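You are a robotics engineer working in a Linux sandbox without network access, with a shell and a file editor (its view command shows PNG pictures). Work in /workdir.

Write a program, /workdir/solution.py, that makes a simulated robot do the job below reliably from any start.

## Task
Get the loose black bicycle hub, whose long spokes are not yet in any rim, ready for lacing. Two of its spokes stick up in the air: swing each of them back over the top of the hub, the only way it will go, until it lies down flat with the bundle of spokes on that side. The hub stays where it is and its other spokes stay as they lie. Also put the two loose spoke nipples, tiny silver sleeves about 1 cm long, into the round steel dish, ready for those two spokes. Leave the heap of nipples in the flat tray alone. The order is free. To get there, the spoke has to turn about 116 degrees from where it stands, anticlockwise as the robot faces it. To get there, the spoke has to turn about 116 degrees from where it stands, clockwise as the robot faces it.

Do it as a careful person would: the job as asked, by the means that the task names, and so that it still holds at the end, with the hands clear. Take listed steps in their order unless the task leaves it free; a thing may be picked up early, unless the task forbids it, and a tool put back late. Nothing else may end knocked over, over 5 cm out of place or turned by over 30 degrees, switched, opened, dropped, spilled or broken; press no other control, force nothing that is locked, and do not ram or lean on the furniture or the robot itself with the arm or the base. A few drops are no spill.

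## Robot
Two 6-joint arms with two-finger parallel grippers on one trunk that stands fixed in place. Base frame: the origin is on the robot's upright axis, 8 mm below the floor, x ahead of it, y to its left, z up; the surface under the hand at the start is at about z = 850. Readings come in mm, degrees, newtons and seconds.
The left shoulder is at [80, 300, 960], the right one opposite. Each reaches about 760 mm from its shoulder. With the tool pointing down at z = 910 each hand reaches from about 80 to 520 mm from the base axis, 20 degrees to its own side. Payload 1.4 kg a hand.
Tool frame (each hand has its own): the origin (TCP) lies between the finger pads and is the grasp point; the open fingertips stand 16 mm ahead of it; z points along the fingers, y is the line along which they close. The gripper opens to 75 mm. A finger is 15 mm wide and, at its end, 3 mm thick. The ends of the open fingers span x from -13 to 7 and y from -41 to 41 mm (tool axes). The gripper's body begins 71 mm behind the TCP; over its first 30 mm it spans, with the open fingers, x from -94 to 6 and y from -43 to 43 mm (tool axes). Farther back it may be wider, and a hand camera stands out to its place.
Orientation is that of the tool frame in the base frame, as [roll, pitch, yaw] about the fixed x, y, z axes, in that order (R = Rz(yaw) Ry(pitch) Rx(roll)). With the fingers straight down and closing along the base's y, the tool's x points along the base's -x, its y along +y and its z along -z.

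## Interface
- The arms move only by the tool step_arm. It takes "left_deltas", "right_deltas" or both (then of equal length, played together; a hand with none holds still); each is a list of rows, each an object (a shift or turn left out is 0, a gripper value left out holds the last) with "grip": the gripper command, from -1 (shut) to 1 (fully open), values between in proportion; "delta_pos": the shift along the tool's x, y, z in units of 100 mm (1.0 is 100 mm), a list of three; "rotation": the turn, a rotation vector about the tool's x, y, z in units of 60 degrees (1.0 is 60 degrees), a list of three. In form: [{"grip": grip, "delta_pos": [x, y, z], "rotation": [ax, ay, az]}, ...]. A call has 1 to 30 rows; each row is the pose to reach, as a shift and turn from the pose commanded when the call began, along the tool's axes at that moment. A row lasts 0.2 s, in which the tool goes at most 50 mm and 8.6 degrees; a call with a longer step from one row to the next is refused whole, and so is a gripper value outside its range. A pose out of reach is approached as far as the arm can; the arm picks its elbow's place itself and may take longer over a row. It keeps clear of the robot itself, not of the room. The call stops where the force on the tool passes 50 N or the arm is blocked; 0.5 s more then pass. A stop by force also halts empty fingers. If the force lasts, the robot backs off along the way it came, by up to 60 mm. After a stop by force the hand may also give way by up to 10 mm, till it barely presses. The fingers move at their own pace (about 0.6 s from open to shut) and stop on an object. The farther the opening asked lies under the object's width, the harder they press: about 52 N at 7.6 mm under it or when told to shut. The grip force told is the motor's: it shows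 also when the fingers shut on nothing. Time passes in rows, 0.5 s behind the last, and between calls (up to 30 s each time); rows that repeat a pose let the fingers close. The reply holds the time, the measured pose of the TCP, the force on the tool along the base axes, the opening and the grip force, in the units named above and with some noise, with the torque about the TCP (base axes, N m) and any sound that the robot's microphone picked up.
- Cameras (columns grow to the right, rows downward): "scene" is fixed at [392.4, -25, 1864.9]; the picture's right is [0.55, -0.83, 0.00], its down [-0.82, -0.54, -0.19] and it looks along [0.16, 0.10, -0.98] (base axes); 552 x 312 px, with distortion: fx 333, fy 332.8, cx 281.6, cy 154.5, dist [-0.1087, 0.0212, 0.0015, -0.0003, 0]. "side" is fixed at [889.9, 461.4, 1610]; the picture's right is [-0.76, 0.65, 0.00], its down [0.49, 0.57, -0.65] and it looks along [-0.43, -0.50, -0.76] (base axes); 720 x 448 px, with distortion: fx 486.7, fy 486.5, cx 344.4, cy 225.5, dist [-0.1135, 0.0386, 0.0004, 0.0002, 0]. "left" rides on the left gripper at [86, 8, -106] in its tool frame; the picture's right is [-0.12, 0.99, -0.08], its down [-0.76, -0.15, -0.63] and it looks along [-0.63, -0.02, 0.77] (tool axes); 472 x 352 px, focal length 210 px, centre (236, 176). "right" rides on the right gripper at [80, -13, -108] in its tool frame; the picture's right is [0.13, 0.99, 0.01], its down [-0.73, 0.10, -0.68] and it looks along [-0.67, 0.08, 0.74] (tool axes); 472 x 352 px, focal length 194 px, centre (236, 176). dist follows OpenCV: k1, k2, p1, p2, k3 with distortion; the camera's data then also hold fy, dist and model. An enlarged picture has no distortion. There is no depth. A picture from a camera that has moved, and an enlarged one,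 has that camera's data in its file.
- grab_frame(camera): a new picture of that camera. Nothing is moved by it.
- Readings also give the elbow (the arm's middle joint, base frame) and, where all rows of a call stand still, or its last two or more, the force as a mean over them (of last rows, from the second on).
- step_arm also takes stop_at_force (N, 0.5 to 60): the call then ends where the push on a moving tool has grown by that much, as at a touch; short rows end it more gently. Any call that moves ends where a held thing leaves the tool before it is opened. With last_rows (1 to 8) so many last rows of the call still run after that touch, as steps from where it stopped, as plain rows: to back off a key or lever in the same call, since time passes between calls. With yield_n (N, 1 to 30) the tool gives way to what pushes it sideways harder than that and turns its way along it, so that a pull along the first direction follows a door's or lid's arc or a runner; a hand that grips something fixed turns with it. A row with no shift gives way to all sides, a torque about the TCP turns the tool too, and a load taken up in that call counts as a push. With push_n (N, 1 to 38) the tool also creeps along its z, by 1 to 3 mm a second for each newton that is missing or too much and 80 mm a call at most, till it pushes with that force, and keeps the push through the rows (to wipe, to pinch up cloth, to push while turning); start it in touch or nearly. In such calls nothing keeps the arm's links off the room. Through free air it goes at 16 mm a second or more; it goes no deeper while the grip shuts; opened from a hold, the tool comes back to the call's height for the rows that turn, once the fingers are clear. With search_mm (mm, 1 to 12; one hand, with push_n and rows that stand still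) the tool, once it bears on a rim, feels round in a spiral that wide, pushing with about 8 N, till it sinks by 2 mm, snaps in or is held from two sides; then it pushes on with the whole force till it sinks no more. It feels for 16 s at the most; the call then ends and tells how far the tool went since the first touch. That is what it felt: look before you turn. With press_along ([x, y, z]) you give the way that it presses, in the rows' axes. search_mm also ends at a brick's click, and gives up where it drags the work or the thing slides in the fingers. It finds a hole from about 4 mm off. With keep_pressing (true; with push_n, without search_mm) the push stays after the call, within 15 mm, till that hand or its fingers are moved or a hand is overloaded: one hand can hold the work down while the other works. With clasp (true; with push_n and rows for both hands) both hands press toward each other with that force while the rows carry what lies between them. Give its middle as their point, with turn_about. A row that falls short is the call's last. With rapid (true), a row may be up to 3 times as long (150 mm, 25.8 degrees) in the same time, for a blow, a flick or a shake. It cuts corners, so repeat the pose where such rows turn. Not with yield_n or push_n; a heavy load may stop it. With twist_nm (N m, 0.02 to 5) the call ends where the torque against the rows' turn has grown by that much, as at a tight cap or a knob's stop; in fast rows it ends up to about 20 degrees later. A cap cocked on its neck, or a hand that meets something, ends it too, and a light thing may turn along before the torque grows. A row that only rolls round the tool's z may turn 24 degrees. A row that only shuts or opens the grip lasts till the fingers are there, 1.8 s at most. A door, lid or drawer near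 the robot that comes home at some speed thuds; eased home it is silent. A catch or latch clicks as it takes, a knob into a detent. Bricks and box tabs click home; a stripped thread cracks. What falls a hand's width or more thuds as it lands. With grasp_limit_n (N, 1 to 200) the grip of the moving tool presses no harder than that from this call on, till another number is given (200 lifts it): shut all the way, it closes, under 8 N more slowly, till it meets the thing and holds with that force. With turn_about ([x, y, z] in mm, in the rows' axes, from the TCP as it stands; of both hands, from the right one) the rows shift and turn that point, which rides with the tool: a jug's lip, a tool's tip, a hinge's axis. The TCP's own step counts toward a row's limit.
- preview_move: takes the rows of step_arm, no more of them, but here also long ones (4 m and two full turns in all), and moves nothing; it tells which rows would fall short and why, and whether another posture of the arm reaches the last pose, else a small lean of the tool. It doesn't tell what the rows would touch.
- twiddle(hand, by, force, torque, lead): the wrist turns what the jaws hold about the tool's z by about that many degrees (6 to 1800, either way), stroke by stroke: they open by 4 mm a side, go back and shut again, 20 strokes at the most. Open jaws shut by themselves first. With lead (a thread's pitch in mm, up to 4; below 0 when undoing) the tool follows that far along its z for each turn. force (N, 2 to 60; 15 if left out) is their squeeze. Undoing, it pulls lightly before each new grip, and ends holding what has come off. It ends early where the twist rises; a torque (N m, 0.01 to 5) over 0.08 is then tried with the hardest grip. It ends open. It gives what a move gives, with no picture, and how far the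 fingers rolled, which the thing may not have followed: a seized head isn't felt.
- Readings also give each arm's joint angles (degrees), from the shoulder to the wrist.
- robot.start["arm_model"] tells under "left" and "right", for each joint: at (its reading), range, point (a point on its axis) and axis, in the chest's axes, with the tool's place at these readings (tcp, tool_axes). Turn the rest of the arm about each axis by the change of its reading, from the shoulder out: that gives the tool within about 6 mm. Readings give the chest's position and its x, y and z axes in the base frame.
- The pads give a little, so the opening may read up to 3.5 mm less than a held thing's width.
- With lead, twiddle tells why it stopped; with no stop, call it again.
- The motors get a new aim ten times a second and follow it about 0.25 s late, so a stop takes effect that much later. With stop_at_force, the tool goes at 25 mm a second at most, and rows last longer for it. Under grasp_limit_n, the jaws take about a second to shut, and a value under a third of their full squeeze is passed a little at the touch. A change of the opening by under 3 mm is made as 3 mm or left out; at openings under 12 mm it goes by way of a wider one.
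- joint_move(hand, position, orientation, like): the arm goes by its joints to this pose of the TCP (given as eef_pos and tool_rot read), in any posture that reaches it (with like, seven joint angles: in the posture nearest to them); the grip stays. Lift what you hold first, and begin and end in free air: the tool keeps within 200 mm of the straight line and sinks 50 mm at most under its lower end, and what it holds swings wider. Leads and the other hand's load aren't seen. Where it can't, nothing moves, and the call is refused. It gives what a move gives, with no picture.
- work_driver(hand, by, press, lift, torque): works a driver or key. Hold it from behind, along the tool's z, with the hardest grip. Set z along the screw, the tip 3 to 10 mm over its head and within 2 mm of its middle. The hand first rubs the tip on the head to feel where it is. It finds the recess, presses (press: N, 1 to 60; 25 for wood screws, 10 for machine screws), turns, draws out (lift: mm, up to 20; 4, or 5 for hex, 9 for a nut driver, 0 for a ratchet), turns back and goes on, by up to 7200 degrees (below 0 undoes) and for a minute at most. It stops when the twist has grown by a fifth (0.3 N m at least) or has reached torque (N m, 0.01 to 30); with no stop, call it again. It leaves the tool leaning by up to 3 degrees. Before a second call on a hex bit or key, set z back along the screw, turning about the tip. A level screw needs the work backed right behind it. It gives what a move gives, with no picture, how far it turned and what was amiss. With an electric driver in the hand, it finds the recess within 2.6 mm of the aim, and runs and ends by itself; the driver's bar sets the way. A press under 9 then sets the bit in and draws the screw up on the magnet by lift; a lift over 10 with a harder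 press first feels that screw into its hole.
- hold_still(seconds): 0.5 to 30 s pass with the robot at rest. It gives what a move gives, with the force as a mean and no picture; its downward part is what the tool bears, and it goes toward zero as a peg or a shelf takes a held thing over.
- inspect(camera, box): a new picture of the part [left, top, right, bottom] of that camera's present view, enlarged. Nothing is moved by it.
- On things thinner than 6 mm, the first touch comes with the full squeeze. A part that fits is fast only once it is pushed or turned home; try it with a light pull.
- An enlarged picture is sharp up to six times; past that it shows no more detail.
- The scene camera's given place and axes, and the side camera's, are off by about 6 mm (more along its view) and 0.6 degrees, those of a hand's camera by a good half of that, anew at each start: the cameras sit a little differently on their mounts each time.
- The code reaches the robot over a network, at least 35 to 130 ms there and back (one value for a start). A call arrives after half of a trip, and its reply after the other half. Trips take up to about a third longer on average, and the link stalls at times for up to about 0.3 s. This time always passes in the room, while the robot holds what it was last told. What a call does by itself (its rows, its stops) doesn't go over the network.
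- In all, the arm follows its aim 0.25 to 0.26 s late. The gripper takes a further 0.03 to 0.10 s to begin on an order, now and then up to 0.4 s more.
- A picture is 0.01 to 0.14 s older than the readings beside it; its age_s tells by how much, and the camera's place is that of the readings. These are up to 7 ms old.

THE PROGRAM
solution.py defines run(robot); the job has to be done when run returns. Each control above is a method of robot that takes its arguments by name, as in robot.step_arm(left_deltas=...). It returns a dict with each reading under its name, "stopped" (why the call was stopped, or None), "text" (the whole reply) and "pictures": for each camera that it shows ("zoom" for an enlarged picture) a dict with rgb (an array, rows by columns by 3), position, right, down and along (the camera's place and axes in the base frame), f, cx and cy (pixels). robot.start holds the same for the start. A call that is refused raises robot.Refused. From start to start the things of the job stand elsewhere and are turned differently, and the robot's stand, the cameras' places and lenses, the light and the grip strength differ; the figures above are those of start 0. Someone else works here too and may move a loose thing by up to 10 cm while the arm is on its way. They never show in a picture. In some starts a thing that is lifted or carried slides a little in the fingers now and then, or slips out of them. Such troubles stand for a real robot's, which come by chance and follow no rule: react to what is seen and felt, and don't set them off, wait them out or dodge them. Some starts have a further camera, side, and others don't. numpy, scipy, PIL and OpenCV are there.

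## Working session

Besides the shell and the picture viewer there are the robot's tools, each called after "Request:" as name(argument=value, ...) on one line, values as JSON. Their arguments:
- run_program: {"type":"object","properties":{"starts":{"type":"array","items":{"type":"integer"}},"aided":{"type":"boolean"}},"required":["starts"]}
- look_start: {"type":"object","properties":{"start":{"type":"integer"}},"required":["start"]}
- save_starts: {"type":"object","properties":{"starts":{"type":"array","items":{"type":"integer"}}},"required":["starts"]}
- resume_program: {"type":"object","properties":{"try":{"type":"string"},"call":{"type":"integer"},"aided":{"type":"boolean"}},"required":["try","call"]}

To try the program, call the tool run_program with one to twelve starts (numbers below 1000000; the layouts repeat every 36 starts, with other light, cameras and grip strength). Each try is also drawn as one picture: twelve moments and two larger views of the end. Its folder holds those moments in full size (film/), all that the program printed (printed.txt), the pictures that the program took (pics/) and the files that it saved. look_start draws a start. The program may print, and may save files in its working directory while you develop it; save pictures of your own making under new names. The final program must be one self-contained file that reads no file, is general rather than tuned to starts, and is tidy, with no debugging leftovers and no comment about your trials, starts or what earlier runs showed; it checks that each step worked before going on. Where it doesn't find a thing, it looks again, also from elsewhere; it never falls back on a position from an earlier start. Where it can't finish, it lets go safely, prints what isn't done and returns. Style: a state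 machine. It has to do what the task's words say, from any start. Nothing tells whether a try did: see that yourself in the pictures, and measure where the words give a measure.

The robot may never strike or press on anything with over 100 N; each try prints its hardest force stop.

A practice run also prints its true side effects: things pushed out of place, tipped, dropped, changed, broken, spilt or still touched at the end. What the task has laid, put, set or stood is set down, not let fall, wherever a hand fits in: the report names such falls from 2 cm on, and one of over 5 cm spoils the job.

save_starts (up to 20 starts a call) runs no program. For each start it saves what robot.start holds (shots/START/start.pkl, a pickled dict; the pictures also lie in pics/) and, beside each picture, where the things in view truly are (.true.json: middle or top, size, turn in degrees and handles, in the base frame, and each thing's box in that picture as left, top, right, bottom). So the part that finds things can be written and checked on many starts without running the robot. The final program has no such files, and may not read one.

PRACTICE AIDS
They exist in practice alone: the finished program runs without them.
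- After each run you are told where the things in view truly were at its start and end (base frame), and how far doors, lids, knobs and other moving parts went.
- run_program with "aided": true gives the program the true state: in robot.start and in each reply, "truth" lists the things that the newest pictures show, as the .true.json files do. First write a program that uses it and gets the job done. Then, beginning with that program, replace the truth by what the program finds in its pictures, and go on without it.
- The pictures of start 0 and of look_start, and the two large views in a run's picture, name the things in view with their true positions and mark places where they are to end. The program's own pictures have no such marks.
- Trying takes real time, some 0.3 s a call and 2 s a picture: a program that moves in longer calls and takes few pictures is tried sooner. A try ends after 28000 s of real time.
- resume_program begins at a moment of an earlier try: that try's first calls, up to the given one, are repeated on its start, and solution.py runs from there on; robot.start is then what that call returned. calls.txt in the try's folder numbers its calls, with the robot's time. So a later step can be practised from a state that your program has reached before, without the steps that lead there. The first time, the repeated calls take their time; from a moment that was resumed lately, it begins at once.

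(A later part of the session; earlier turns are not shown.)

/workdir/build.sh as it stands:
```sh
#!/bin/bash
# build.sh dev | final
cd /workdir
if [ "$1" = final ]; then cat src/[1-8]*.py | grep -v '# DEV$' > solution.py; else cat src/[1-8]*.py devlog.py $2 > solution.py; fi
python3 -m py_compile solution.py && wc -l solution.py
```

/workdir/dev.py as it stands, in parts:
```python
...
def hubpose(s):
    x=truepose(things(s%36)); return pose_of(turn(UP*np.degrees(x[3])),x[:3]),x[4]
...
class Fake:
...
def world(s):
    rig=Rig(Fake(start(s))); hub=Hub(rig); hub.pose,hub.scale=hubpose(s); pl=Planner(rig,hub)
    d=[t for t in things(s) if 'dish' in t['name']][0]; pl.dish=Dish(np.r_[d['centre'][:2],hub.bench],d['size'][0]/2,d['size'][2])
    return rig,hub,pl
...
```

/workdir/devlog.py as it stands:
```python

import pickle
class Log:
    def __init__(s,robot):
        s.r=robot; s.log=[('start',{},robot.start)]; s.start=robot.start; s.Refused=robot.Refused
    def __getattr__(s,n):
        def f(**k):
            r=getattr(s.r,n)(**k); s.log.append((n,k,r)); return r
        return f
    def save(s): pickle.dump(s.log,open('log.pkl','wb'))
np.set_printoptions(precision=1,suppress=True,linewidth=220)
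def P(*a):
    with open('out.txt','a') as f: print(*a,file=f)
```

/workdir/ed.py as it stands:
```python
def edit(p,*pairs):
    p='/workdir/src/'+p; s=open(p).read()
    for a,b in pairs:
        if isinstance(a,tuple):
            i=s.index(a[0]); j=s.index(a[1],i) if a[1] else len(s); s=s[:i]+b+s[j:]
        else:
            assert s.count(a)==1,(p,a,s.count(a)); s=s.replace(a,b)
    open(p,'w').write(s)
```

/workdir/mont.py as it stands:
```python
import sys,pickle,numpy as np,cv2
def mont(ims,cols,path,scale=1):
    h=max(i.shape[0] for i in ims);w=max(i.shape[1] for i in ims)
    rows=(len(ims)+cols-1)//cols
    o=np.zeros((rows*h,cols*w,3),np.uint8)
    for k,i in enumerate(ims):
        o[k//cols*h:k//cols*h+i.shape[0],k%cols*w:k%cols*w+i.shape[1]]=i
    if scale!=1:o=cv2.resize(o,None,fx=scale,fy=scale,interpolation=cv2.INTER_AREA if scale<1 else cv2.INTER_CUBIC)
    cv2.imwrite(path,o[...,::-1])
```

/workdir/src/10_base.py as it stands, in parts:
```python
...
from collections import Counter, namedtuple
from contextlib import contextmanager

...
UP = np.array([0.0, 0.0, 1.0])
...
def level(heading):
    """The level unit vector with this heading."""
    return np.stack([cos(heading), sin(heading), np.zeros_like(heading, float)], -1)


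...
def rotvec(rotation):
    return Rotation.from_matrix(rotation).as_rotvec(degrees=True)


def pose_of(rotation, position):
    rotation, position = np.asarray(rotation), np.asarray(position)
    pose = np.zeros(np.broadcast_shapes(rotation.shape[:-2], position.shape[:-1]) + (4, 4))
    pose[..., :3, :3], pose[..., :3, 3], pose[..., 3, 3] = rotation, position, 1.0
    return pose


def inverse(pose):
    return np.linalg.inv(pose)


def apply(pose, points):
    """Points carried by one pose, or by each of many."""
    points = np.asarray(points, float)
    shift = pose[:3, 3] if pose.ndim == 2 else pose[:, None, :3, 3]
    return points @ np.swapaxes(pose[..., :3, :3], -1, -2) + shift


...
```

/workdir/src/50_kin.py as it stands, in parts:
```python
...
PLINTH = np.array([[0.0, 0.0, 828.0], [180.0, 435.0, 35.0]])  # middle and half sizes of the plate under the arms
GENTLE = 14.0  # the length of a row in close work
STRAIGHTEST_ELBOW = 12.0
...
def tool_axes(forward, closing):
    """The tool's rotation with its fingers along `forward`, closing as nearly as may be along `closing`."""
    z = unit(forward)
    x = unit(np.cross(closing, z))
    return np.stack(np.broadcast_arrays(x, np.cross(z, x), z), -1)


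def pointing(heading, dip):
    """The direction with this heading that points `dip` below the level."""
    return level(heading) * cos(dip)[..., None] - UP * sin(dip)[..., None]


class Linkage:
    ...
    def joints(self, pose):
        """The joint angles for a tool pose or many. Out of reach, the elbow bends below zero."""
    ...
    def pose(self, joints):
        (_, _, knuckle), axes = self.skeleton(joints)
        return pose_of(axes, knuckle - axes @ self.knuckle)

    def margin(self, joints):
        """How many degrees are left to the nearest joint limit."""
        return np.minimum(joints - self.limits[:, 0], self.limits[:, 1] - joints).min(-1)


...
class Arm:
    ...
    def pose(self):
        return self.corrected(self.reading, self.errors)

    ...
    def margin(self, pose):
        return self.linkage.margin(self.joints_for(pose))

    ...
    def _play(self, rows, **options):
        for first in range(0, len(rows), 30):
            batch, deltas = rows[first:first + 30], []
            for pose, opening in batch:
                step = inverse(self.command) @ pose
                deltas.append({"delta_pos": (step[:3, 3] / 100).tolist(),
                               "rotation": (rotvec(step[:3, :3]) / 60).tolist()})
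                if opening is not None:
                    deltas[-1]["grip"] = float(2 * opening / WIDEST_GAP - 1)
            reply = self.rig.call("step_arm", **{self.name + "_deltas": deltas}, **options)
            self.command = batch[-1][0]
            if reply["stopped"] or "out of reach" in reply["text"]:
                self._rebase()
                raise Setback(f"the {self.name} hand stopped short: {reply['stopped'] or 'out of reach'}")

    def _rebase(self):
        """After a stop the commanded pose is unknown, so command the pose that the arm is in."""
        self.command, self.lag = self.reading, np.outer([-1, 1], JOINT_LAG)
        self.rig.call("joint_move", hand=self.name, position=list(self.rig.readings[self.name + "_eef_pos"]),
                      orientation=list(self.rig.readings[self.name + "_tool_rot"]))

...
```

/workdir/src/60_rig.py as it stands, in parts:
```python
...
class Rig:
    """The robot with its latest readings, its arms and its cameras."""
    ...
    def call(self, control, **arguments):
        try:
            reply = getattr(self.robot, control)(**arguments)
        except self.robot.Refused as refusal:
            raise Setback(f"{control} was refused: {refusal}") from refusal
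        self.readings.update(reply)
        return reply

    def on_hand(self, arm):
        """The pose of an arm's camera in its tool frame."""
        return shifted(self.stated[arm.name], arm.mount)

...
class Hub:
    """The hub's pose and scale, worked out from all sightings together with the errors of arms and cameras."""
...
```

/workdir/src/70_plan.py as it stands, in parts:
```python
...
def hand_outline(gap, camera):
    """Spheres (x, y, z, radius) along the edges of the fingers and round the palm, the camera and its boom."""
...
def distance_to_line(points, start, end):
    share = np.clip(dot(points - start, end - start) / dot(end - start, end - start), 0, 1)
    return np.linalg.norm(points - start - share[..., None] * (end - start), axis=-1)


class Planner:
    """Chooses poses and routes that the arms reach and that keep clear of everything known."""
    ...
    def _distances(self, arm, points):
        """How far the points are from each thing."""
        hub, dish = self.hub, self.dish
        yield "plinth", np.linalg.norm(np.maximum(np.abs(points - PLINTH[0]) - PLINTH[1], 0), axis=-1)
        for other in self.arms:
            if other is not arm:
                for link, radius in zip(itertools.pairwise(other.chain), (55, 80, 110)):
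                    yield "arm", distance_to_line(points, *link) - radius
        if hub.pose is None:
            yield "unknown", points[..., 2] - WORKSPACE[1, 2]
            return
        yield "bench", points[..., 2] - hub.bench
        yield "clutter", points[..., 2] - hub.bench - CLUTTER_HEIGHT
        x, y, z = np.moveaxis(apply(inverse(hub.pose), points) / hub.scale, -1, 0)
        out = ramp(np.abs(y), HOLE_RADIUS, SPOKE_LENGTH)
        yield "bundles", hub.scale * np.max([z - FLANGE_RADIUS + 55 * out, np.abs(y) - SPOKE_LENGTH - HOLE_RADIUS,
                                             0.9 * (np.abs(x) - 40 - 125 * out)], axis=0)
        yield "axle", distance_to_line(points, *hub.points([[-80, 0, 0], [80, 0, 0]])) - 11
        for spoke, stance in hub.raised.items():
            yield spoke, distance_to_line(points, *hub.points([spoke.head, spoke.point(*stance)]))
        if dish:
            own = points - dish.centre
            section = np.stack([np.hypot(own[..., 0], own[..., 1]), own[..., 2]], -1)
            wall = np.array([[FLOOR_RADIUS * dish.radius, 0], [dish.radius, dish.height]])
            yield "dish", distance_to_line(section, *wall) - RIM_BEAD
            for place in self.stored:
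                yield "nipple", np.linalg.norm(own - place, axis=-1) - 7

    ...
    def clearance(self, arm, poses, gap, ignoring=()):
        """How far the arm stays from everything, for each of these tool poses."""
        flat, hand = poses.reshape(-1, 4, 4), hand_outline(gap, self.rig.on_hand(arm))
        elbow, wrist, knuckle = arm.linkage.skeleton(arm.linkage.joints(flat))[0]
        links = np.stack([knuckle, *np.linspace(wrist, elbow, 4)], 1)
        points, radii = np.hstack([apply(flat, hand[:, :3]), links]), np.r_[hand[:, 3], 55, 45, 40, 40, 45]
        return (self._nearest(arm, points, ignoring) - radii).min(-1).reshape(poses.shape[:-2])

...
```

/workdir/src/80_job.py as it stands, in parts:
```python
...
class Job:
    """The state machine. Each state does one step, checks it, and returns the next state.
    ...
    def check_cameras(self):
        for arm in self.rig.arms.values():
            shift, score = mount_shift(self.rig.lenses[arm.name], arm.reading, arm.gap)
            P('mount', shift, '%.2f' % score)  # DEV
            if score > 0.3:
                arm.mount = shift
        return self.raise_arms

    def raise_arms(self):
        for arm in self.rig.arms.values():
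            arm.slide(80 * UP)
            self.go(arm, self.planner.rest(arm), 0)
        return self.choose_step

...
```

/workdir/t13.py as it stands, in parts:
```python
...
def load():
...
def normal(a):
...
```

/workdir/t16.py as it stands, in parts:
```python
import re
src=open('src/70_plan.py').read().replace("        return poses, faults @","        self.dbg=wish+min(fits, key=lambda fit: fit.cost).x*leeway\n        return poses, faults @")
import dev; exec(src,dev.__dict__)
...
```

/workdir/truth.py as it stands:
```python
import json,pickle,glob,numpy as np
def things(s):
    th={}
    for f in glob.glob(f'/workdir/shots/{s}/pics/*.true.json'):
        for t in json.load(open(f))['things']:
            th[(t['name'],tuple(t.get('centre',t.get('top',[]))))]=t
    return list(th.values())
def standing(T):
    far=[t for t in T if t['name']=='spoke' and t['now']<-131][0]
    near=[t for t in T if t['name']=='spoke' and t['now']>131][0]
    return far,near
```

```bash
cd /workdir && cat dev.py show.py && python3 - <<'EOF'
import pickle
L=pickle.load(open('runs/010_start17/log.pkl','rb'))
for i in (131,151,171):
    n,k,r=L[i]; print(i,n,len(list(k.values())[0]),r['stopped']); print(r['text'][:1500])
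EOF
grep -v '^  step' runs/010_start17/out.txt | tail -60
```

```text
import glob,pickle,time,sys
for f in sorted(glob.glob('/workdir/src/[0-8]*.py')): exec(compile(open(f).read(),f,'exec'))
def P(*a): pass
from truth import things
from hub0 import truepose
from mont import mont
np.set_printoptions(precision=1,suppress=True,linewidth=220)
def start(s): return pickle.load(open(f'/workdir/shots/{s}/start.pkl','rb'))
def hubpose(s):
    x=truepose(things(s%36)); return pose_of(turn(UP*np.degrees(x[3])),x[:3]),x[4]
ALL=np.r_[BUNDLES,[[s.head,s.point(s.stop,s.splay)] for s in SPOKES]]
def toolpose(r,h): return pose_of(Rotation.from_euler('xyz',r[h+'_tool_rot'],degrees=True).as_matrix(),r[h+'_eef_pos'])
def mkview(cam,p,r):
    v=View(cam,p)
    for h in ('left','right'):
        for part in gripper_parts(r[h+'_finger_gap']): v.hide(apply(toolpose(r,h),part))
    return v
def draw(v,pl,lines=ALL,z=1):
    im=cv2.resize(np.uint8(v.rgb*(0.6+0.4*v.free[...,None])),None,fx=z,fy=z)
    for u in v.pixels(apply(pl,along_lines(lines,np.linspace(0,1,12)))): cv2.circle(im,tuple(np.int32(np.clip((u+.5)*z,-99,9999))),0,(0,255,255),-1)
    return im
def frames(path):
    last={}
    for i,(n,k,r) in enumerate(pickle.load(open(path+'/log.pkl','rb'))):
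        if n=='note': continue
        last.update(r)
        for c,p in r.get('pictures',{}).items(): yield i,k.get('camera',c),p,dict(last)
def handerr(v,r,H,k,lines=ALL):
    g=inverse(v.pose)@H; g[:3,3]/=k
    rng=np.random.default_rng(0); G=pose_of(turn(rng.normal(size=(3000,3))*3),rng.normal(size=(3000,3))*6)@g
    m=HubMatcher(v,np.linalg.norm(g[:3,3]),lines); pl,sc=m.best(G,g)
    P=pl.copy();P[:3,3]*=k; T=toolpose(r,v.camera); Tt=H@inverse(P)@inverse(v.pose)@T
    return pl,sc,step_between(T,Tt),T
def links(st):
    chest=pose_of(np.transpose(st['chest axes']),st['chest position'])
    return {h:Linkage(st['arm_model'][h],chest) for h in ('left','right')}
class Fake:
    class Refused(Exception): pass
    def __init__(s,st): s.start=st
def world(s):
    rig=Rig(Fake(start(s))); hub=Hub(rig); hub.pose,hub.scale=hubpose(s); pl=Planner(rig,hub)
    d=[t for t in things(s) if 'dish' in t['name']][0]; pl.dish=Dish(np.r_[d['centre'][:2],hub.bench],d['size'][0]/2,d['size'][2])
    return rig,hub,pl
def put(arm,T):
    arm.rig.readings[arm.name+'_eef_pos']=T[:3,3]; arm.rig.readings[arm.name+'_tool_rot']=Rotation.from_matrix(T[:3,:3]).as_euler('xyz',degrees=True)
def VW(d): v=View.__new__(View); v.__dict__=d; return v
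def sights(run):
    H,k,V=pickle.load(open(run+'/sights.pkl','rb')); return H,k,[(i,VW(v),pl) for i,v,pl in V]
def drawdish(v,D,size=360):
    z=size/2.6/(D.radius*v.px_per_mm(D.centre)); c=v.project(D.centre+20*UP)
    M=np.array([[z,0,size/2-z*c[0]],[0,z,size/2-z*c[1]]])
    im=cv2.warpAffine(np.uint8(v.rgb*(0.6+0.4*v.free[...,None])),M,(size,size),flags=cv2.INTER_CUBIC)
    for u in v.project(circle(D.centre+D.height*UP,D.radius)): cv2.circle(im,tuple(np.int32(np.round((u-c)*z+size/2))),1,(255,0,0),-1)
    for u in v.project(circle(D.floor,(D.radius-2.5)*FLOOR_RADIUS)): cv2.circle(im,tuple(np.int32(np.round((u-c)*z+size/2))),1,(0,255,0),-1)
    return im
from dev import *
ims=[]
for a in sys.argv[2:]:
    run,ids=a.split(':'); L=pickle.load(open(glob.glob('runs/'+run.replace('_','_start'))[0]+'/log.pkl','rb'))
    for i in eval('['+ids+']'):
        n,k,r=L[i]
        for c,p in r.get('pictures',{}).items():
            im=cv2.resize(np.uint8(p['rgb']),(354,264),interpolation=cv2.INTER_AREA); cv2.putText(im,f"{run} {i} {k.get('camera')}",(3,14),0,.5,(255,255,0)); ims.append(im)
mont(ims,int(sys.argv[1]),'v/a.png')
131 step_arm 24 None
t: 191.6
left_eef_pos: [238.3, 286.6, 848.2]
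left_tool_rot: [-177.2, 6.1, -165.5]
left_ft_force: [0.2, -0.8, -1.2]
left_torque: [0.04, -0.03, 0.03]
left_finger_gap: 46.3
left_finger_force: 0.1
left_joint angles: [-0.2, -9.5, 0.0, 144.0, 38.9, 88.8, 14.2]
left_elbow: [35.8, 300.0, 1219.9]
left hand out of reach, approached as far as the arm can: row 11 (row 11: the arm would meet the robot's body; short by 4.0 mm and 3.0 degrees)
right_eef_pos: [252.3, -388.3, 1116.6]
right_tool_rot: [179.9, 49.7, 155.4]
right_ft_force: [2.0, 1.2, 2.2]
right_torque: [0.03, 0.03, 0.04]
right_finger_gap: 0.0
right_finger_force: 38.6
right_joint angles: [-24.8, -40.2, 0.0, 109.2, 61.3, 89.8, -0.1]
right_elbow: [-76.1, -237.1, 1162.2]
left joints allow a turn about the tool's z of: [0.0, -110.0]
chest position: [-0.1, -0.1, 959.9]
chest axes: [[1.0, 0.0, 0.0], [0.0, 1.0, 0.0], [0.0, 0.0, 1.0]]
151 step_arm 13 None
t: 198.0
left_eef_pos: [238.3, 286.6, 848.2]
left_tool_rot: [-177.2, 6.1, -165.5]
left_ft_force: [1.0, -0.5, -2.3]
left_torque: [0.02, -0.01, 0.04]
left_finger_gap: 46.3
left_finger_force: 0.0
left_joint angles: [-0.2, -9.5, 0.0, 144.0, 38.9, 88.8, 14.2]
left_elbow: [35.8, 300.0, 1219.9]
left hand out of reach, approached as far as the arm can: row 1 (row 1: the arm would meet the robot's body; short by 8.0 mm and 6.0 degrees)
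right_eef_pos: [252.3, -388.3, 1116.6]
right_tool_rot: [179.9, 49.7, 155.4]
right_ft_force: [1.1, 0.9, 2.9]
right_torque: [0.05, 0.07, 0.01]
right_finger_gap: 0.0
right_finger_force: 38.4
right_joint angles: [-24.8, -40.2, 0.0, 109.2, 61.3, 89.8, -0.1]
right_elbow: [-76.1, -237.1, 1162.2]
left joints allow a turn about the tool's z of: [0.0, -110.0]
chest position: [-0.1, -0.1, 959.9]
chest axes: [[1.0, 0.0, 0.0], [0.0, 1.0, 0.0], [0.0, 0.0, 1.0]]
171 step_arm 12 None
t: 204.6
left_eef_pos: [238.3, 286.6, 848.2]
left_tool_rot: [-177.2, 6.1, -165.5]
left_ft_force: [0.1, -0.9, -2.4]
left_torque: [0.03, -0.04, -0.01]
left_finger_gap: 46.3
left_finger_force: 0.2
left_joint angles: [-0.2, -9.5, 0.0, 144.0, 38.9, 88.8, 14.2]
left_elbow: [35.8, 300.0, 1219.9]
left hand out of reach, approached as far as the arm can: row 1 (row 1: the arm would meet the robot's body; short by 9.0 mm and 6.0 degrees)
right_eef_pos: [252.3, -388.3, 1116.6]
right_tool_rot: [179.9, 49.7, 155.4]
right_ft_force: [0.3, 0.6, 2.0]
right_torque: [0.04, 0.04, 0.05]
right_finger_gap: 0.0
right_finger_force: 38.4
right_joint angles: [-24.8, -40.2, 0.0, 109.2, 61.3, 89.8, -0.1]
right_elbow: [-76.1, -237.1, 1162.2]
left joints allow a turn about the tool's z of: [0.0, -110.0]
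chest position: [-0.1, -0.1, 959.9]
chest axes: [[1.0, 0.0, 0.0], [0.0, 1.0, 0.0], [0.0, 0.0, 1.0]]
patch scene [286.4  50.6 748. ] [7.4 7.4] 0.144 0.21
patch scene [286.2  50.5 748. ] [7.5 7.3] 0.136 0.22
patch side [234.2 368.6 748. ] [15.6  8. ] 0.088 0.95
STATE approach_nipple 285 call 431
go left 15.2 [233.3 371.4 823.5] h37 [-8.3 -4.3]
SETBACK joint_move was refused: it found no way there; nothing moved
STATE back_off 291 call 432
STATE choose_step 291 call 432
STATE find_nipple 291 call 432
patch scene [286.3  50.5 748. ] [7.5 7.4] 0.139 0.22
patch scene [286.1  50.5 748. ] [7.6 7.3] 0.137 0.22
patch side [234.3 368.6 748. ] [15.9  7.9] 0.088 0.93
STATE approach_nipple 291 call 451
go left 19.0 [238.7 367.1 823.1] h60 [13.6 -4. ]
dish left None
dish left None
dish scene ('0.21', array([232.4, 236.6, 745.2]), 76, 45)
patch left [227.  368.4 748. ] [14.8  6. ] 0.097 0.89
go left 24.6 [227.3 371.1 823.6] h38 [-5.9 -8.3]
dish left None
dish left None
dish scene ('0.27', array([231.6, 235.9, 745.2]), 76, 45)
patch left [229.9 365.3 748. ] [9.6 5.9] 0.087 0.44
go left 17.6 [234.  367.1 823.1] h126 [13.4  4.1]
dish left ('0.24', array([216.5, 234.6, 745.2]), 76, 45)
patch left [226.6 368.4 748. ] [14.1  6.6] 0.089 0.96
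go left 21.7 [230.7 370.2 823.1] h121 [13.4  2.6]
dish left ('0.26', array([221.6, 233. , 745.2]), 76, 45)
patch left [227.  368.2 748. ] [14.1  6.5] 0.099 0.95
STATE straddle_nipple 319 call 467
patch left [228.  366.3 748.5] [12.6  5.8] 0.099 0.93
touch 0.5 (array([ 0.8, -1.9,  0.1]), 5)
STATE lift_nipple 334 call 479
gap 11.2 20.0
gap 11.2 19.2
STATE carry_nipple 340 call 482
go left 11.2 [226.2 249.7 823.7] h121 [3.9 3.4]
gap 10.9 19.3
dish left None
dish left None
dish scene None
dish scene None
dish side ('0.52', array([235.8, 233. , 745.2]), 76, 45)
go left 2.2 [228.6 246.8 823.7] h108 [5.8 2.3]
gap 10.9 19.3
dish left None
dish left None
dish scene None
dish scene None
dish side ('0.51', array([236. , 233.1, 745.2]), 76, 45)
STATE set_nipple_down 348 call 494
floor -0.6
gap 10.9 19.4
STATE count_nipples 365 call 507
go left 0.0 [216.2 231.  964.1] h69 [-0.5 -0. ]
dish left ('0.25', array([223.3, 233.9, 745.2]), 76, 45)
patch left [221.  249.7 763.2] [14.7  6.2] 0.077 0.91
patch left [249.6 224.8 763.2] [13.7  5.4] 0.057 0.71
STATE finish 367 call 510
go left 0.0 [ 275.   400.2 1082.8] h115 [-40.   0.]
```

View /workdir/runs/010_start17/film.png

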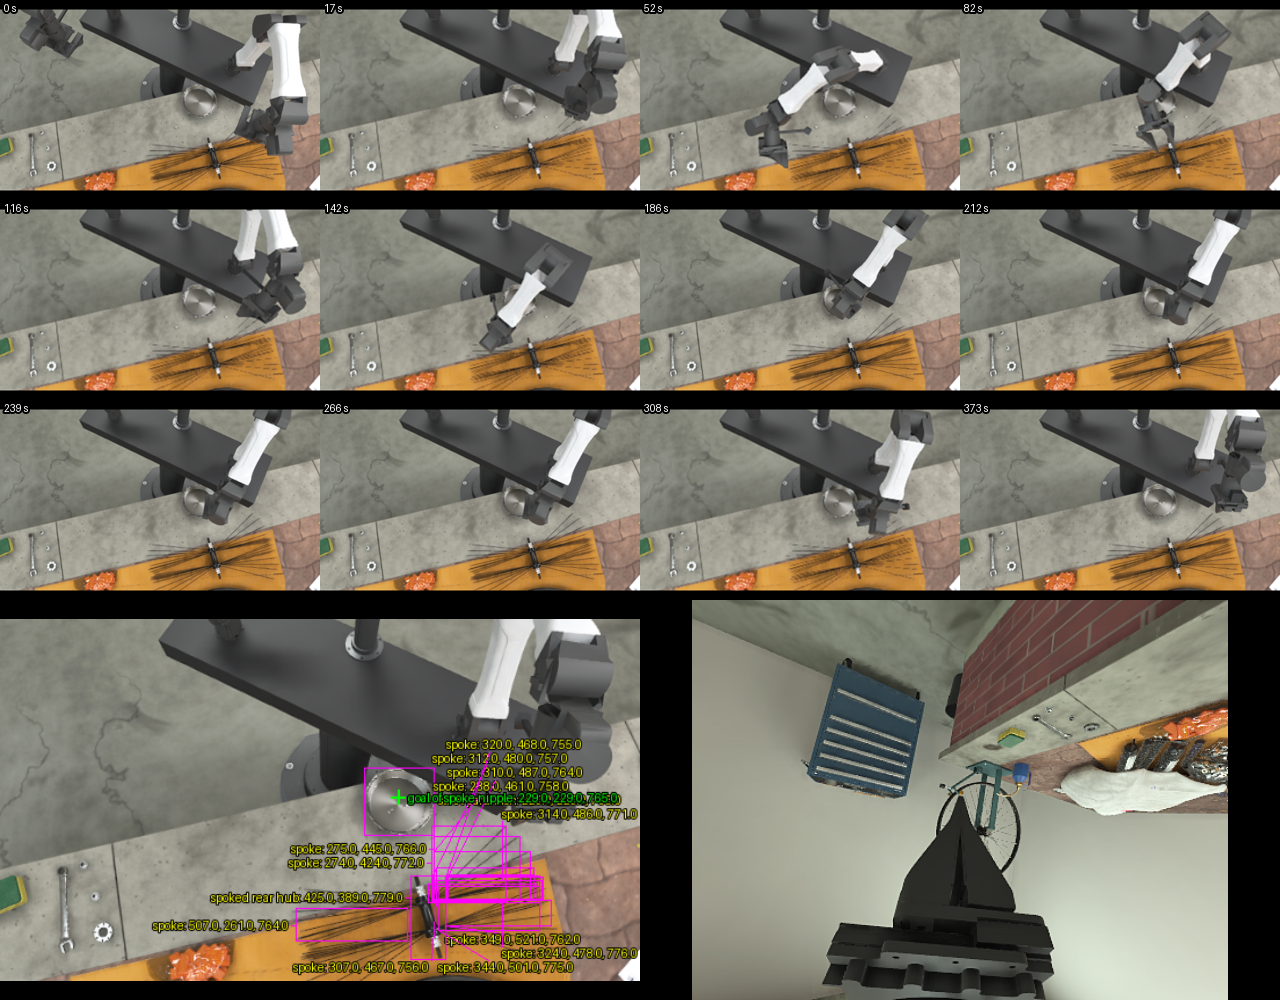

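```bash
cd /workdir && for s in 0 3; do echo == $s; grep -v '^  step' runs/010_start$s/out.txt | grep -v '^track\|^shift\|^hub\|STATE choose' | cut -c1-110 | awk '/STATE find_nipple/{f=1} f' ; done; python3 - <<'EOF'
from dev import *
rig,hub,pl=world(17)
a=rig.arms['left']; print(a.linkage.foot,a.linkage.lengths, rig.on_hand(a)[:3,3])
T=pose_of(Rotation.from_euler('xyz',[-177.2, 6.1, -165.5],degrees=True).as_matrix(),[238.3, 286.6, 848.2])
print((T@rig.on_hand(a))[:3,3], apply(T,hand_outline(46,rig.on_hand(a))[-1,:3]))
EOF
```

```text
== 0
STATE find_nipple 153 call 68
patch left [550.2 204.1 851.7] [15.7  7.5] 0.081 0.95
STATE approach_nipple 153 call 70
go left 3.6 [545.3 204.5 926.5] h85 [-14.8  -0.1]
dish left ('0.20', array([463.4,  57.4, 848.9]), 81, 44)
patch left [548.9 204.7 851.7] [13.9  8.7] 0.069 0.88
STATE straddle_nipple 161 call 73
patch left [547.3 201.9 852.9] [16.   9.9] 0.078 0.45
touch 1.2 (array([ 0.1, -2. , -0. ]), 9)
STATE lift_nipple 174 call 84
gap 12.5 11.3
gap 12.5 11.3
STATE carry_nipple 180 call 87
go left 1.9 [470.5  80.1 926.9] h82 [-10.7  -0.6]
gap 12.5 11.8
dish left ('0.44', array([463.5,  55.4, 848.9]), 82, 44)
STATE set_nipple_down 182 call 89
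floor 3.0
gap 12.5 11.2
patch left [473.2  79.1 869.8] [14.8 11.3] 0.102 0.29
STATE find_nipple 197 call 102
patch scene [528.4 -52.8 851.7] [15.9  6.5] 0.076 0.89
STATE approach_nipple 197 call 110
go left 0.0 [ 275.   400.3 1082.8] h115 [-40.   0.]
go right 18.5 [528.1 -59.  925.9] h3 [19.1  3.1]
dish right ('0.25', array([462.3,  57.4, 848.9]), 82, 44)
patch right [524.  -53.  851.7] [16.2  7. ] 0.091 0.90
go right 17.7 [523.7 -59.2 926. ] h4 [19.1  3. ]
dish right ('0.24', array([461.6,  57.3, 848.9]), 82, 44)
patch right [524.  -53.1 851.7] [16.1  7.1] 0.089 0.91
STATE straddle_nipple 222 call 119
patch right [523.8 -54.5 854.9] [16.2  6.9] 0.088 0.81
touch 3.1 (array([-2.4,  0.4, -0.8]), 83)
patch right [524.3 -55.3 854.6] [16.3  6.6] 0.087 0.80
touch 2.9 (array([-1. ,  1.1, -0.3]), 82)
STATE lift_nipple 242 call 137
gap 5.6 16.1
gap 5.6 16.3
STATE carry_nipple 247 call 140
go right 25.4 [461.   47.5 927.1] h21 [3.3 9.3]
gap 5.6 16.1
dish right ('0.37', array([462.6,  58. , 848.9]), 81, 44)
STATE set_nipple_down 250 call 142
floor 4.8
gap 5.6 16.0
patch right [460.7  50.8 871.6] [17.5  6.7] 0.107 0.64
STATE count_nipples 262 call 153
go right 12.9 [ 379.8   13.8 1031.4] h-173 [ -5. -23.]
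dish right ('0.62', array([463. ,  55.9, 848.9]), 82, 44)
patch right [475.5  80.4 866.8] [14.7  7.3] 0.070 1.00
patch right [463.6  48.  866.8] [14.1  7.9] 0.072 0.98
STATE finish 268 call 156
go right 0.0 [ 275.  -400.4 1082.9] h65 [-40.   0.]
== 3
STATE find_nipple 151 call 72
patch left [506.1 113.7 855.4] [15.5  7.3] 0.095 0.97
STATE approach_nipple 151 call 74
go left 10.1 [506.4 117.4 932.9] h176 [11.4  0.2]
dish left ('0.21', array([451.9,  -4. , 852.6]), 80, 45)
patch left [503.7 112.8 855.4] [15.1  6.8] 0.100 0.97
go left 4.3 [500.9 113.2 930.9] h94 [-8.4 -2.8]
dish left ('0.25', array([442.1,  -1.1, 852.6]), 80, 45)
patch left [499.2 113.9 855.4] [14.   8.1] 0.097 0.96
go left 2.2 [496.3 114.1 930.9] h94 [-8.5 -1.8]
dish left ('0.26', array([445.3,   0.3, 852.6]), 80, 45)
patch left [499.  114.2 855.4] [14.   8.1] 0.098 0.96
STATE straddle_nipple 167 call 83
patch left [503.7 115.5 844.6] [15.4  9. ] 0.087 0.66
touch -10.8 (array([-4.1,  0.6,  0.6]), 9)
patch left [504.  115.4 844.2] [15.8  9.2] 0.090 0.60
touch -11.2 (array([ 0.1, -0.3, -0. ]), 8)
STATE lift_nipple 195 call 108
gap 12.5 12.0
gap 12.5 11.0
STATE carry_nipple 200 call 111
go left 1.4 [451.5  23.  930.9] h91 [-8.8 -0.9]
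gap 12.5 11.0
dish left ('0.39', array([455.2,  -5.3, 852.6]), 80, 45)
go left 1.4 [449.8  19.9 930.9] h89 [-8.8 -0.9]
gap 12.5 11.5
dish left ('0.42', array([449.6,  -5.3, 852.6]), 81, 45)
STATE set_nipple_down 204 call 115
floor 2.1
gap 12.5 11.5
patch left [451.9  19.5 872.7] [15.1 10.9] 0.128 0.34
STATE find_nipple 217 call 127
patch scene [ 511.4 -134.2  855.4] [16.4  7.5] 0.122 0.90
STATE approach_nipple 217 call 136
go left 0.0 [ 275.1  400.3 1083. ] h115 [-40.   0.]
go right 3.7 [ 506.5 -135.   930.3] h99 [-15.1   0.2]
dish right ('0.31', array([443.9,  -4.1, 852.6]), 80, 45)
patch right [ 507.7 -137.7  855.4] [13.9  8.5] 0.083 0.90
go right 3.4 [ 502.9 -138.2  930.4] h95 [-14.6   0.2]
dish right ('0.31', array([446. ,  -3. , 852.6]), 80, 45)
patch right [ 508.8 -139.7  855.4] [13.9  8.6] 0.084 0.90
STATE straddle_nipple 242 call 145
patch right [ 511.2 -136.7  850. ] [14.7 10.1] 0.072 0.49
touch -5.5 (array([-2.6,  2.2,  0.7]), 2)
patch right [ 511.2 -137.1  850.4] [15.2  9.7] 0.083 0.55
touch -5.0 (array([ 0.1,  1.1, -0. ]), -5)
STATE lift_nipple 266 call 167
gap 12.5 16.1
gap 12.5 15.6
STATE carry_nipple 272 call 170
go right 3.6 [449.7 -27.1 930.3] h101 [-14.5   0.8]
gap 12.5 16.3
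dish right ('0.52', array([449.8,   1.8, 852.6]), 80, 44)
STATE set_nipple_down 274 call 172
floor 1.2
gap 12.5 16.6
patch right [452.9 -28.2 871.8] [14.9 14.3] 0.108 0.04
STATE count_nipples 287 call 184
go right 0.0 [ 275.1 -400.3 1082.9] h65 [-40.   0.]
go left 9.0 [ 400.9   46.8 1044.5] h83 [-11.5 -14.4]
dish left ('0.59', array([451.6,  -7. , 852.6]), 80, 44)
patch left [455.3  18.9 870.5] [16.6  8.5] 0.163 0.82
patch left [456.5 -34.6 870.5] [17.5  8.8] 0.115 0.69
STATE finish 303 call 189
go left 0.0 [ 275.1  400.3 1083. ] h115 [-40.   0.]
[ 59.9 299.9 959.9] [ 20.  264.  252.3  74. ] [  83.2    9.2 -109.3]
[143.4 277.1 947.4] [134.5 276.3 955.5]
```

```bash
cd /workdir && cat > e5.py <<'EOF'

def run(robot):
    robot = Log(robot)
    job = Job(robot); job.check_cameras(); job.raise_arms()
    rng = np.random.default_rng(1); out = []
    for name in ('left', 'right'):
        arm = job.rig.arms[name]; L = arm.linkage
        j0 = L.joints(arm.command); n = 0
        while n < 350:
            p = L.foot + rng.uniform(60, 480) * level(np.array(rng.uniform(-100, 100))); p[2] = rng.uniform(730, 1150)
            R = tool_axes(pointing(np.array(rng.uniform(-180, 180)), np.array(90 - abs(rng.normal(0, 35)))), level(np.array(rng.uniform(-180, 180))))
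            j = L.joints(pose_of(R, p))
            if L.margin(j) < 2: continue
            n += 1
            poses = L.pose(np.linspace(j0, j, 31)[1:])
            rows = []
            for T in poses:
                s = inverse(arm.command) @ T
                rows.append({"delta_pos": (s[:3, 3] / 100).tolist(), "rotation": (rotvec(s[:3, :3]) / 60).tolist(), "grip": 0.2})
            try:
                r = robot.r.preview_move(**{name + '_deltas': rows})
                out.append((name, poses, {k: v for k, v in r.items() if k != 'pictures'}))
            except robot.Refused as e:
                out.append((name, poses, {'text': 'REF ' + str(e)}))
    pickle.dump((out, {n: a.mount for n, a in job.rig.arms.items()}, job.rig.readings), open('prev.pkl', 'wb')); robot.save()
EOF
./build.sh dev e5.py
```

```text
1627 solution.py
```

Request:
run_program(starts=[17], aided=true)

```text
start 17: the program ran to its end; ended at 90 s after 704 calls; force stops 0; side effects: none; picture: runs/011_start17/film.png
truly, at the start (base frame, mm): spoke middle [459.0, 383.0, 891.0], turned to -131.8 degrees (shut -132.0, open 132.0); spoke middle [377.0, 409.0, 884.0], turned to 131.8 degrees (shut -132.0, open 132.0); steel parts dish middle [230.0, 229.0, 768.0], turned -120.0 degrees; spoke nipple middle [232.0, 364.0, 750.0], turned -48.0 degrees; spoke middle [274.0, 424.0, 772.0], turned to 61.5 degrees (shut -132.0, open 132.0); spoke middle [324.0, 478.0, 775.0], turned to 80.3 degrees (shut -132.0, open 132.0); spoke middle [275.0, 445.0, 765.0], turned to 17.8 degrees (shut -132.0, open 132.0); spoke middle [314.0, 486.0, 771.0], turned to 38.1 degrees (shut -132.0, open 132.0); spoke middle [288.0, 461.0, 758.0], turned to -25.9 degrees (shut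 -132.0, open 132.0); spoke middle [310.0, 487.0, 763.0], turned to -5.2 degrees (shut -132.0, open 132.0); spoke middle [344.0, 501.0, 775.0], turned to 69.9 degrees (shut -132.0, open 132.0); spoke middle [307.0, 467.0, 755.0], turned to -68.9 degrees (shut -132.0, open 132.0); spoke middle [312.0, 480.0, 757.0], turned to -48.1 degrees (shut -132.0, open 132.0); spoke middle [320.0, 468.0, 755.0], turned to -89.2 degrees (shut -132.0, open 132.0); spoke middle [340.0, 511.0, 769.0], turned to 27.3 degrees (shut -132.0, open 132.0); spoked rear hub middle [425.0, 389.0, 778.0], turned -48.0 degrees
truly, at the end (base frame, mm): spoke middle [459.0, 383.0, 891.0], turned to -131.8 degrees (shut -132.0, open 132.0); spoke middle [377.0, 409.0, 884.0], turned to 131.8 degrees (shut -132.0, open 132.0); steel parts dish middle [230.0, 229.0, 768.0], turned -120.0 degrees; spoke nipple middle [232.0, 364.0, 750.0], turned -48.0 degrees; spoke middle [274.0, 424.0, 772.0], turned to 61.5 degrees (shut -132.0, open 132.0); spoke middle [275.0, 445.0, 765.0], turned to 17.8 degrees (shut -132.0, open 132.0); spoke middle [324.0, 478.0, 775.0], turned to 80.3 degrees (shut -132.0, open 132.0); spoke middle [314.0, 486.0, 771.0], turned to 38.1 degrees (shut -132.0, open 132.0); spoke middle [288.0, 461.0, 758.0], turned to -25.9 degrees (shut -132.0, open 132.0); spoke middle [310.0, 487.0, 763.0], turned to -5.2 degrees (shut -132.0, open 132.0); spoke middle [344.0, 501.0, 775.0], turned to 69.9 degrees (shut -132.0, open 132.0); spoke middle [307.0, 467.0, 755.0], turned to -68.9 degrees (shut -132.0, open 132.0); spoke middle [312.0, 480.0, 757.0], turned to -48.1 degrees (shut -132.0, open 132.0); spoke middle [320.0, 468.0, 755.0], turned to -89.2 degrees (shut -132.0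, open 132.0); spoke middle [340.0, 511.0, 769.0], turned to 27.3 degrees (shut -132.0, open 132.0); spoked rear hub middle [425.0, 389.0, 778.0], turned -48.0 degrees
truly, parts that move: spoke turns from -132 (shut) to 132 (open) degrees: -131.8 at the start, -131.8 to -131.8 on the way, -131.8 at the end; spoke turns from -132 (shut) to 132 (open) degrees: 131.8 at the start, 131.8 to 131.8 on the way, 131.8 at the end; spoke turns from -132 (shut) to 132 (open) degrees: 61.5 at the start, 61.5 to 61.5 on the way, 61.5 at the end; spoke turns from -132 (shut) to 132 (open) degrees: 80.3 at the start, 80.3 to 80.3 on the way, 80.3 at the end; spoke turns from -132 (shut) to 132 (open) degrees: 17.8 at the start, 17.8 to 17.8 on the way, 17.8 at the end; spoke turns from -132 (shut) to 132 (open) degrees: 38.1 at the start, 38.1 to 38.1 on the way, 38.1 at the end; spoke turns from -132 (shut) to 132 (open) degrees: -25.9 at the start, -25.9 to -25.9 on the way, -25.9 at the end; spoke turns from -132 (shut) to 132 (open) degrees: -5.2 at the start, -5.2 to -5.2 on the way, -5.2 at the end
```

```bash
cd /workdir && ./build.sh dev && cat > t29.py <<'EOF'
from dev import *
import re,collections
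out,mounts,rd=pickle.load(open('runs/011_start17/prev.pkl','rb'))
L=pickle.load(open('runs/011_start17/log.pkl','rb'))
rig=Rig(Fake(L[0][2])); rig.readings.update(rd); hub=Hub(rig); hub.pose=pose_of(np.eye(3),[2000,0,0]); pl=Planner(rig,hub)
if len(sys.argv)>1:
    print(out[0][2].keys(), mounts)
    c=collections.Counter(re.sub(r'[-\d.]+(, [-\d.]+)*','#',o[2]['text'])[:200] for o in out)
    for k,v in c.most_common(8): print(v,repr(k))
bad=[];good=[]
for name,poses,r in out:
    arm=rig.arms[name]; m=re.search(r'row (\d+): ([^;]*)',r['text'])
    cl=pl.clearance(arm,poses,45)
    if m:
        i=int(m[1])-1; bad.append((cl[i],name,m[2],poses[i]))
    else: good.append(cl.min())
print(len(bad),np.percentile([b[0] for b in bad],[0,10,50,80,90,100]),np.percentile(good,[0,1,5,10]))
for c,name,why,T in sorted(bad,key=lambda b:-b[0])[:22]:
    a=rig.arms[name]; print('%.0f'%c,name,why[-12:],T[:3,3].round(),'cam',(T@rig.on_hand(a))[:3,3].round(),a.linkage.joints(T).round())
EOF
python3 t29.py 1
```

```text
1602 solution.py
dict_keys(['stopped', 'text', 'every row is in reach', 'truth']) {'left': array([ 1.6, -0.2,  2.8]), 'right': array([-3.4, -0.4,  6.6])}
500 'every row is in reach'
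62 "left hand would fall short: row # (row #: the arm would meet the robot's body; short by # mm and # degrees; no clear posture reaches the last pose from here)"
61 "right hand would fall short: row # (row #: the arm would meet the robot's body; short by # mm and # degrees; no clear posture reaches the last pose from here)"
30 "left hand would fall short: row # (row #: the arm would meet the robot's body; short by # mm and # degrees; no clear posture reaches the last pose from here; it does with the tool turned by [#] degree"
27 "right hand would fall short: row # (row #: the arm would meet the robot's body; short by # mm and # degrees; no clear posture reaches the last pose from here; it does with the tool turned by [#] degre"
7 "left hand would fall short: row # (row #: the arm would meet the robot's body; short by # mm and # degrees; another posture of the arm reaches the last pose)"
4 'left hand would fall short: row # (row #: joint # at its end (# is at the shoulder); short by # mm and # degrees; another posture of the arm reaches the last pose)'
3 'right hand would fall short: row # (row #: joint # at its end (# is at the shoulder); short by # mm and # degrees; another posture of the arm reaches the last pose)'
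200 [-48.4  -2.5   0.   33.3  67.  150.9] [-22.  -13.4   0.   12.1]
151 left he shoulder) [ 207.   83. 1035.] cam [ 248.  119. 1162.] [-76. -20. 101.  82.  16.  93.]
148 right he shoulder) [ 242.   -4. 1020.] cam [ 319.  -26. 1139.] [ 68.  11.  71.  93.  -5. -94.]
146 left robot's body [  98.  -51. 1032.] cam [ -10.   13. 1087.] [-86.  -0.  82.  74.  19. -66.]
142 left he shoulder) [ 208.  142. 1022.] cam [ 296.  174. 1124.] [-52. -19.  96.  98.  -7. 110.]
124 left robot's body [ 146.  189. 1011.] cam [ 232.  239. 1106.] [-52. -47. 113.  98. -14. 111.]
109 right he shoulder) [ 143. -159.  997.] cam [ 173. -195. 1132.] [107. -40. 123.  89. -31. -67.]
99 left robot's body [186. 211. 984.] cam [ 227.  241. 1112.] [-69. -49. 124.  90.  16.  97.]
99 right robot's body [ 64.  69. 987.] cam [ -12.   21. 1098.] [77.  1. 95. 61. 12. 88.]
96 left robot's body [222. 353. 970.] cam [  95.  324. 1016.] [ 25. -46. 124.  69.  -7.   2.]
95 right robot's body [108. -15. 977.] cam [ -22.  -31. 1036.] [ 87.  -4.  95.  81. -26.  88.]
94 right robot's body [ 41. -10. 980.] cam [ 149.  -60. 1059.] [ 97. -12. 103.  67.   8. -65.]
92 right robot's body [  76. -468.  971.] cam [ 157. -493. 1086.] [-102.  -29.  115.   93.    3.  104.]
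91 left robot's body [103. 363. 974.] cam [  29.  294. 1067.] [ 39. -45. 119.  96.   8.  -1.]
87 left robot's body [132. 256. 974.] cam [  33.  313. 1051.] [-68. -45. 120.  97.  24. -26.]
87 left robot's body [222. 234. 959.] cam [ 110.  295. 1010.] [-21. -43. 125.  67.  -2.   3.]
83 right robot's body [ 243. -315.  935.] cam [ 114. -326.  995.] [-10. -35. 126.  64.   7.  -5.]
82 left robot's body [ 60. 163. 967.] cam [ 108.  287. 1004.] [-60. -47. 125.  82. -32.  33.]
81 left robot's body [163. 338. 964.] cam [  52.  290. 1030.] [  5. -50. 123.  85.  14. -15.]
76 left robot's body [201. 223. 955.] cam [  87.  265. 1018.] [-37. -39. 123.  73.  12. -15.]
72 left robot's body [154. 201. 958.] cam [ 35. 257. 997.] [-83. -39. 125.  86.  40. -47.]
66 left he shoulder) [ 122.  486. 1004.] cam [  79.  423. 1119.] [132. -39. 145.  72. -70. -86.]
66 left robot's body [ 76. 224. 948.] cam [  -7.  249. 1055.] [-46. -46. 126.  96.  -4. -43.]
```

```bash
cd /workdir && cat > e.py <<'EOF'
from ed import edit
edit('50_kin.py',
('''GENTLE = 14.0''','''MAST = np.array([[-30.0, 0.0, 860.0], [-30.0, 0.0, 1900.0]])
ROWS_PER_CALL = 21  # keeps each call under half a turn
GENTLE = 14.0'''),
('''        for first in range(0, len(rows), 30):
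            batch, deltas = rows[first:first + 30], []''','''        for first in range(0, len(rows), ROWS_PER_CALL):
            batch, deltas = rows[first:first + ROWS_PER_CALL], []'''),
('''        self.rig.call("joint_move", hand=self.name, position=list(self.rig.readings[self.name + "_eef_pos"]),
                      orientation=list(self.rig.readings[self.name + "_tool_rot"]))''','''        with suppress(Setback):
            self.rig.call("joint_move", hand=self.name, position=list(self.rig.readings[self.name + "_eef_pos"]),
                          orientation=list(self.rig.readings[self.name + "_tool_rot"]))'''))
edit('10_base.py',('import contextmanager','import contextmanager, suppress'))
edit('70_plan.py',
('''        for other in self.arms:
''','''        yield "mast", distance_to_line(points, *MAST) - 40
        for foot in (either.linkage.foot for either in self.rig.arms.values()):
            yield "shoulder", distance_to_line(points, foot - 100 * UP, foot + 10 * UP) - 52
        for other in self.arms:
'''))
EOF
python3 e.py && python3 t29.py
```

```text
200 [-48.4 -15.8   0.    0.   11.6 119.7] [-27.  -14.9   0.    4.3]
120 left he shoulder) [ 208.  142. 1022.] cam [ 296.  174. 1124.] [-52. -19.  96.  98.  -7. 110.]
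116 right he shoulder) [ 242.   -4. 1020.] cam [ 319.  -26. 1139.] [ 68.  11.  71.  93.  -5. -94.]
79 left he shoulder) [ 207.   83. 1035.] cam [ 248.  119. 1162.] [-76. -20. 101.  82.  16.  93.]
52 left robot's body [ 74. 501. 908.] cam [ 124.  546. 1028.] [108.   0. 112.  84. -11. -90.]
51 left robot's body [256. 203. 840.] cam [378. 213. 903.] [-36.  31.  96.  92.  -1. 106.]
48 right robot's body [  76. -468.  971.] cam [ 157. -493. 1086.] [-102.  -29.  115.   93.    3.  104.]
47 right robot's body [ 117. -155.  928.] cam [ 187. -169. 1052.] [ 91. -15. 119.  85.  -7. -62.]
47 left robot's body [ 146.  189. 1011.] cam [ 232.  239. 1106.] [-52. -47. 113.  98. -14. 111.]
41 right he shoulder) [ 143. -159.  997.] cam [ 173. -195. 1132.] [107. -40. 123.  89. -31. -67.]
28 left he shoulder) [174.  32. 913.] cam [ 259.   76. 1012.] [-72.  -5. 111.  61.  -6.  87.]
23 left robot's body [187. 166. 907.] cam [ 284.  168. 1005.] [-60.   1. 110.  89.  -1.  91.]
22 left robot's body [132. 256. 974.] cam [  33.  313. 1051.] [-68. -45. 120.  97.  24. -26.]
22 right he shoulder) [210. -65. 892.] cam [305. -80. 998.] [ 66.  17.  93.  82.   1. -84.]
20 left he shoulder) [113. 516. 870.] cam [ 114.  555. 1002.] [110.  13. 120.  70. -31. -85.]
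18 left he shoulder) [165.  64. 903.] cam [ 231.  105. 1017.] [-80. -12. 122.  57.   6.  83.]
17 left robot's body [103. 363. 974.] cam [  29.  294. 1067.] [ 39. -45. 119.  96.   8.  -1.]
15 left robot's body [133. 160. 905.] cam [244. 164. 987.] [-66.   9. 106.  95. -11.  80.]
14 right robot's body [ 214. -288.  888.] cam [ 138. -287. 1009.] [ 41.   1. 125.  72. -34.  -0.]
14 left robot's body [162. 365. 916.] cam [  71.  366. 1020.] [ 72.   3. 120.  88. -32.  18.]
12 right he shoulder) [243. -31. 983.] cam [ 162.  -46. 1100.] [  88.    5.  127.   23.  -73. -104.]
11 left robot's body [148. 313. 930.] cam [  76.  272. 1040.] [ 18. -32. 125.  87.  -0. -18.]
11 left robot's body [186. 211. 984.] cam [ 227.  241. 1112.] [-69. -49. 124.  90.  16.  97.]
```

```bash
cd /workdir && cat > e.py <<'EOF'
from ed import edit
edit('70_plan.py',('foot + 10 * UP) - 52','foot + 50 * UP) - 52'))
EOF
python3 e.py; python3 - <<'EOF'
from dev import *
import collections
D=collections.defaultdict(list)
for s in range(40):
    H,k=hubpose(s)
    for t in things(s):
        if t['name'] in('spoke',) or 'hub' in t['name']: continue
        p=apply(inverse(H),t['centre'])/k
        if np.hypot(p[0]+200,p[1])<560 and p[0]<60: D[t['name']].append((s,p.round(),np.array(t['size'])))
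for n,v in D.items():
    P_=np.array([x[1] for x in v]); print(n,len(v),P_.min(0),P_.max(0),v[0][2], 'min r',np.hypot(P_[:,0]+200,P_[:,1]).min())
EOF
cat t26.py
```

```text
spoke nipple 36 [-190. -131.  -31.] [-174.  146.  -30.] [ 6.  6. 13.] min r 105.47511554864494
steel parts dish 40 [-290.  -29.  -13.] [-187.  149.   -9.] [169. 165.  49.] min r 3.0
tiny yellow leaf 1 [-32. 506. -32.] [-32. 506. -32.] [ 9. 12.  2.] min r 533.1603886261619
reflector bag 1 [  -9. -514.   -1.] [  -9. -514.   -1.] [204. 116.  58.] min r 548.3402228543881
from dev import *
def desc(a,p,pl):
    R=p[-1][:3,:3]; return '%s h%4.0f t%3.0f l%3.0f m%3.0f cl%3.0f'%(a.name[0],heading_of(R[:,1]),-np.degrees(np.arcsin(R[2,0])),np.degrees(np.arcsin(R[2,1])),a.margin(p).min(),pl.clearance(a,p,24,LOW_WORK).min())
for s in (eval(sys.argv[1]) if len(sys.argv)>1 else range(36)):
    rig,hub,pl=world(s); hub.raised={}; t0=time.time(); line=f'{s:2d} '; pl.arms=[]; pl.dish.radius-=2.5; pl.dish.height-=2; cs=[]
    for xy in ([(-188.5,-106),(-178,145)] if hub.scale>.96 else [(-185,-131),(-174,121)]):
        for a in rig.arms.values(): put(a,pl.rest(a)[0][0])
        n=Nipple(hub.points([*xy,-33.2]),hub.heading+90,1)
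        (p,c),a=min(((pl.pinch(a,n),a) for a in rig.arms.values()),key=lambda r:r[0][1]); put(a,p[0])
        q,c2=pl.deposit(a); o=apply(q[-1],[0,0,16])-pl.dish.centre
        line+='| %4.1f %s > %4.1f %s %s'%(c,desc(a,p,pl),c2,desc(a,q,pl),o[:2].round()); pl.stored.append(o); cs+=[c,c2]
    if max(cs)>1.5: print(line)
```

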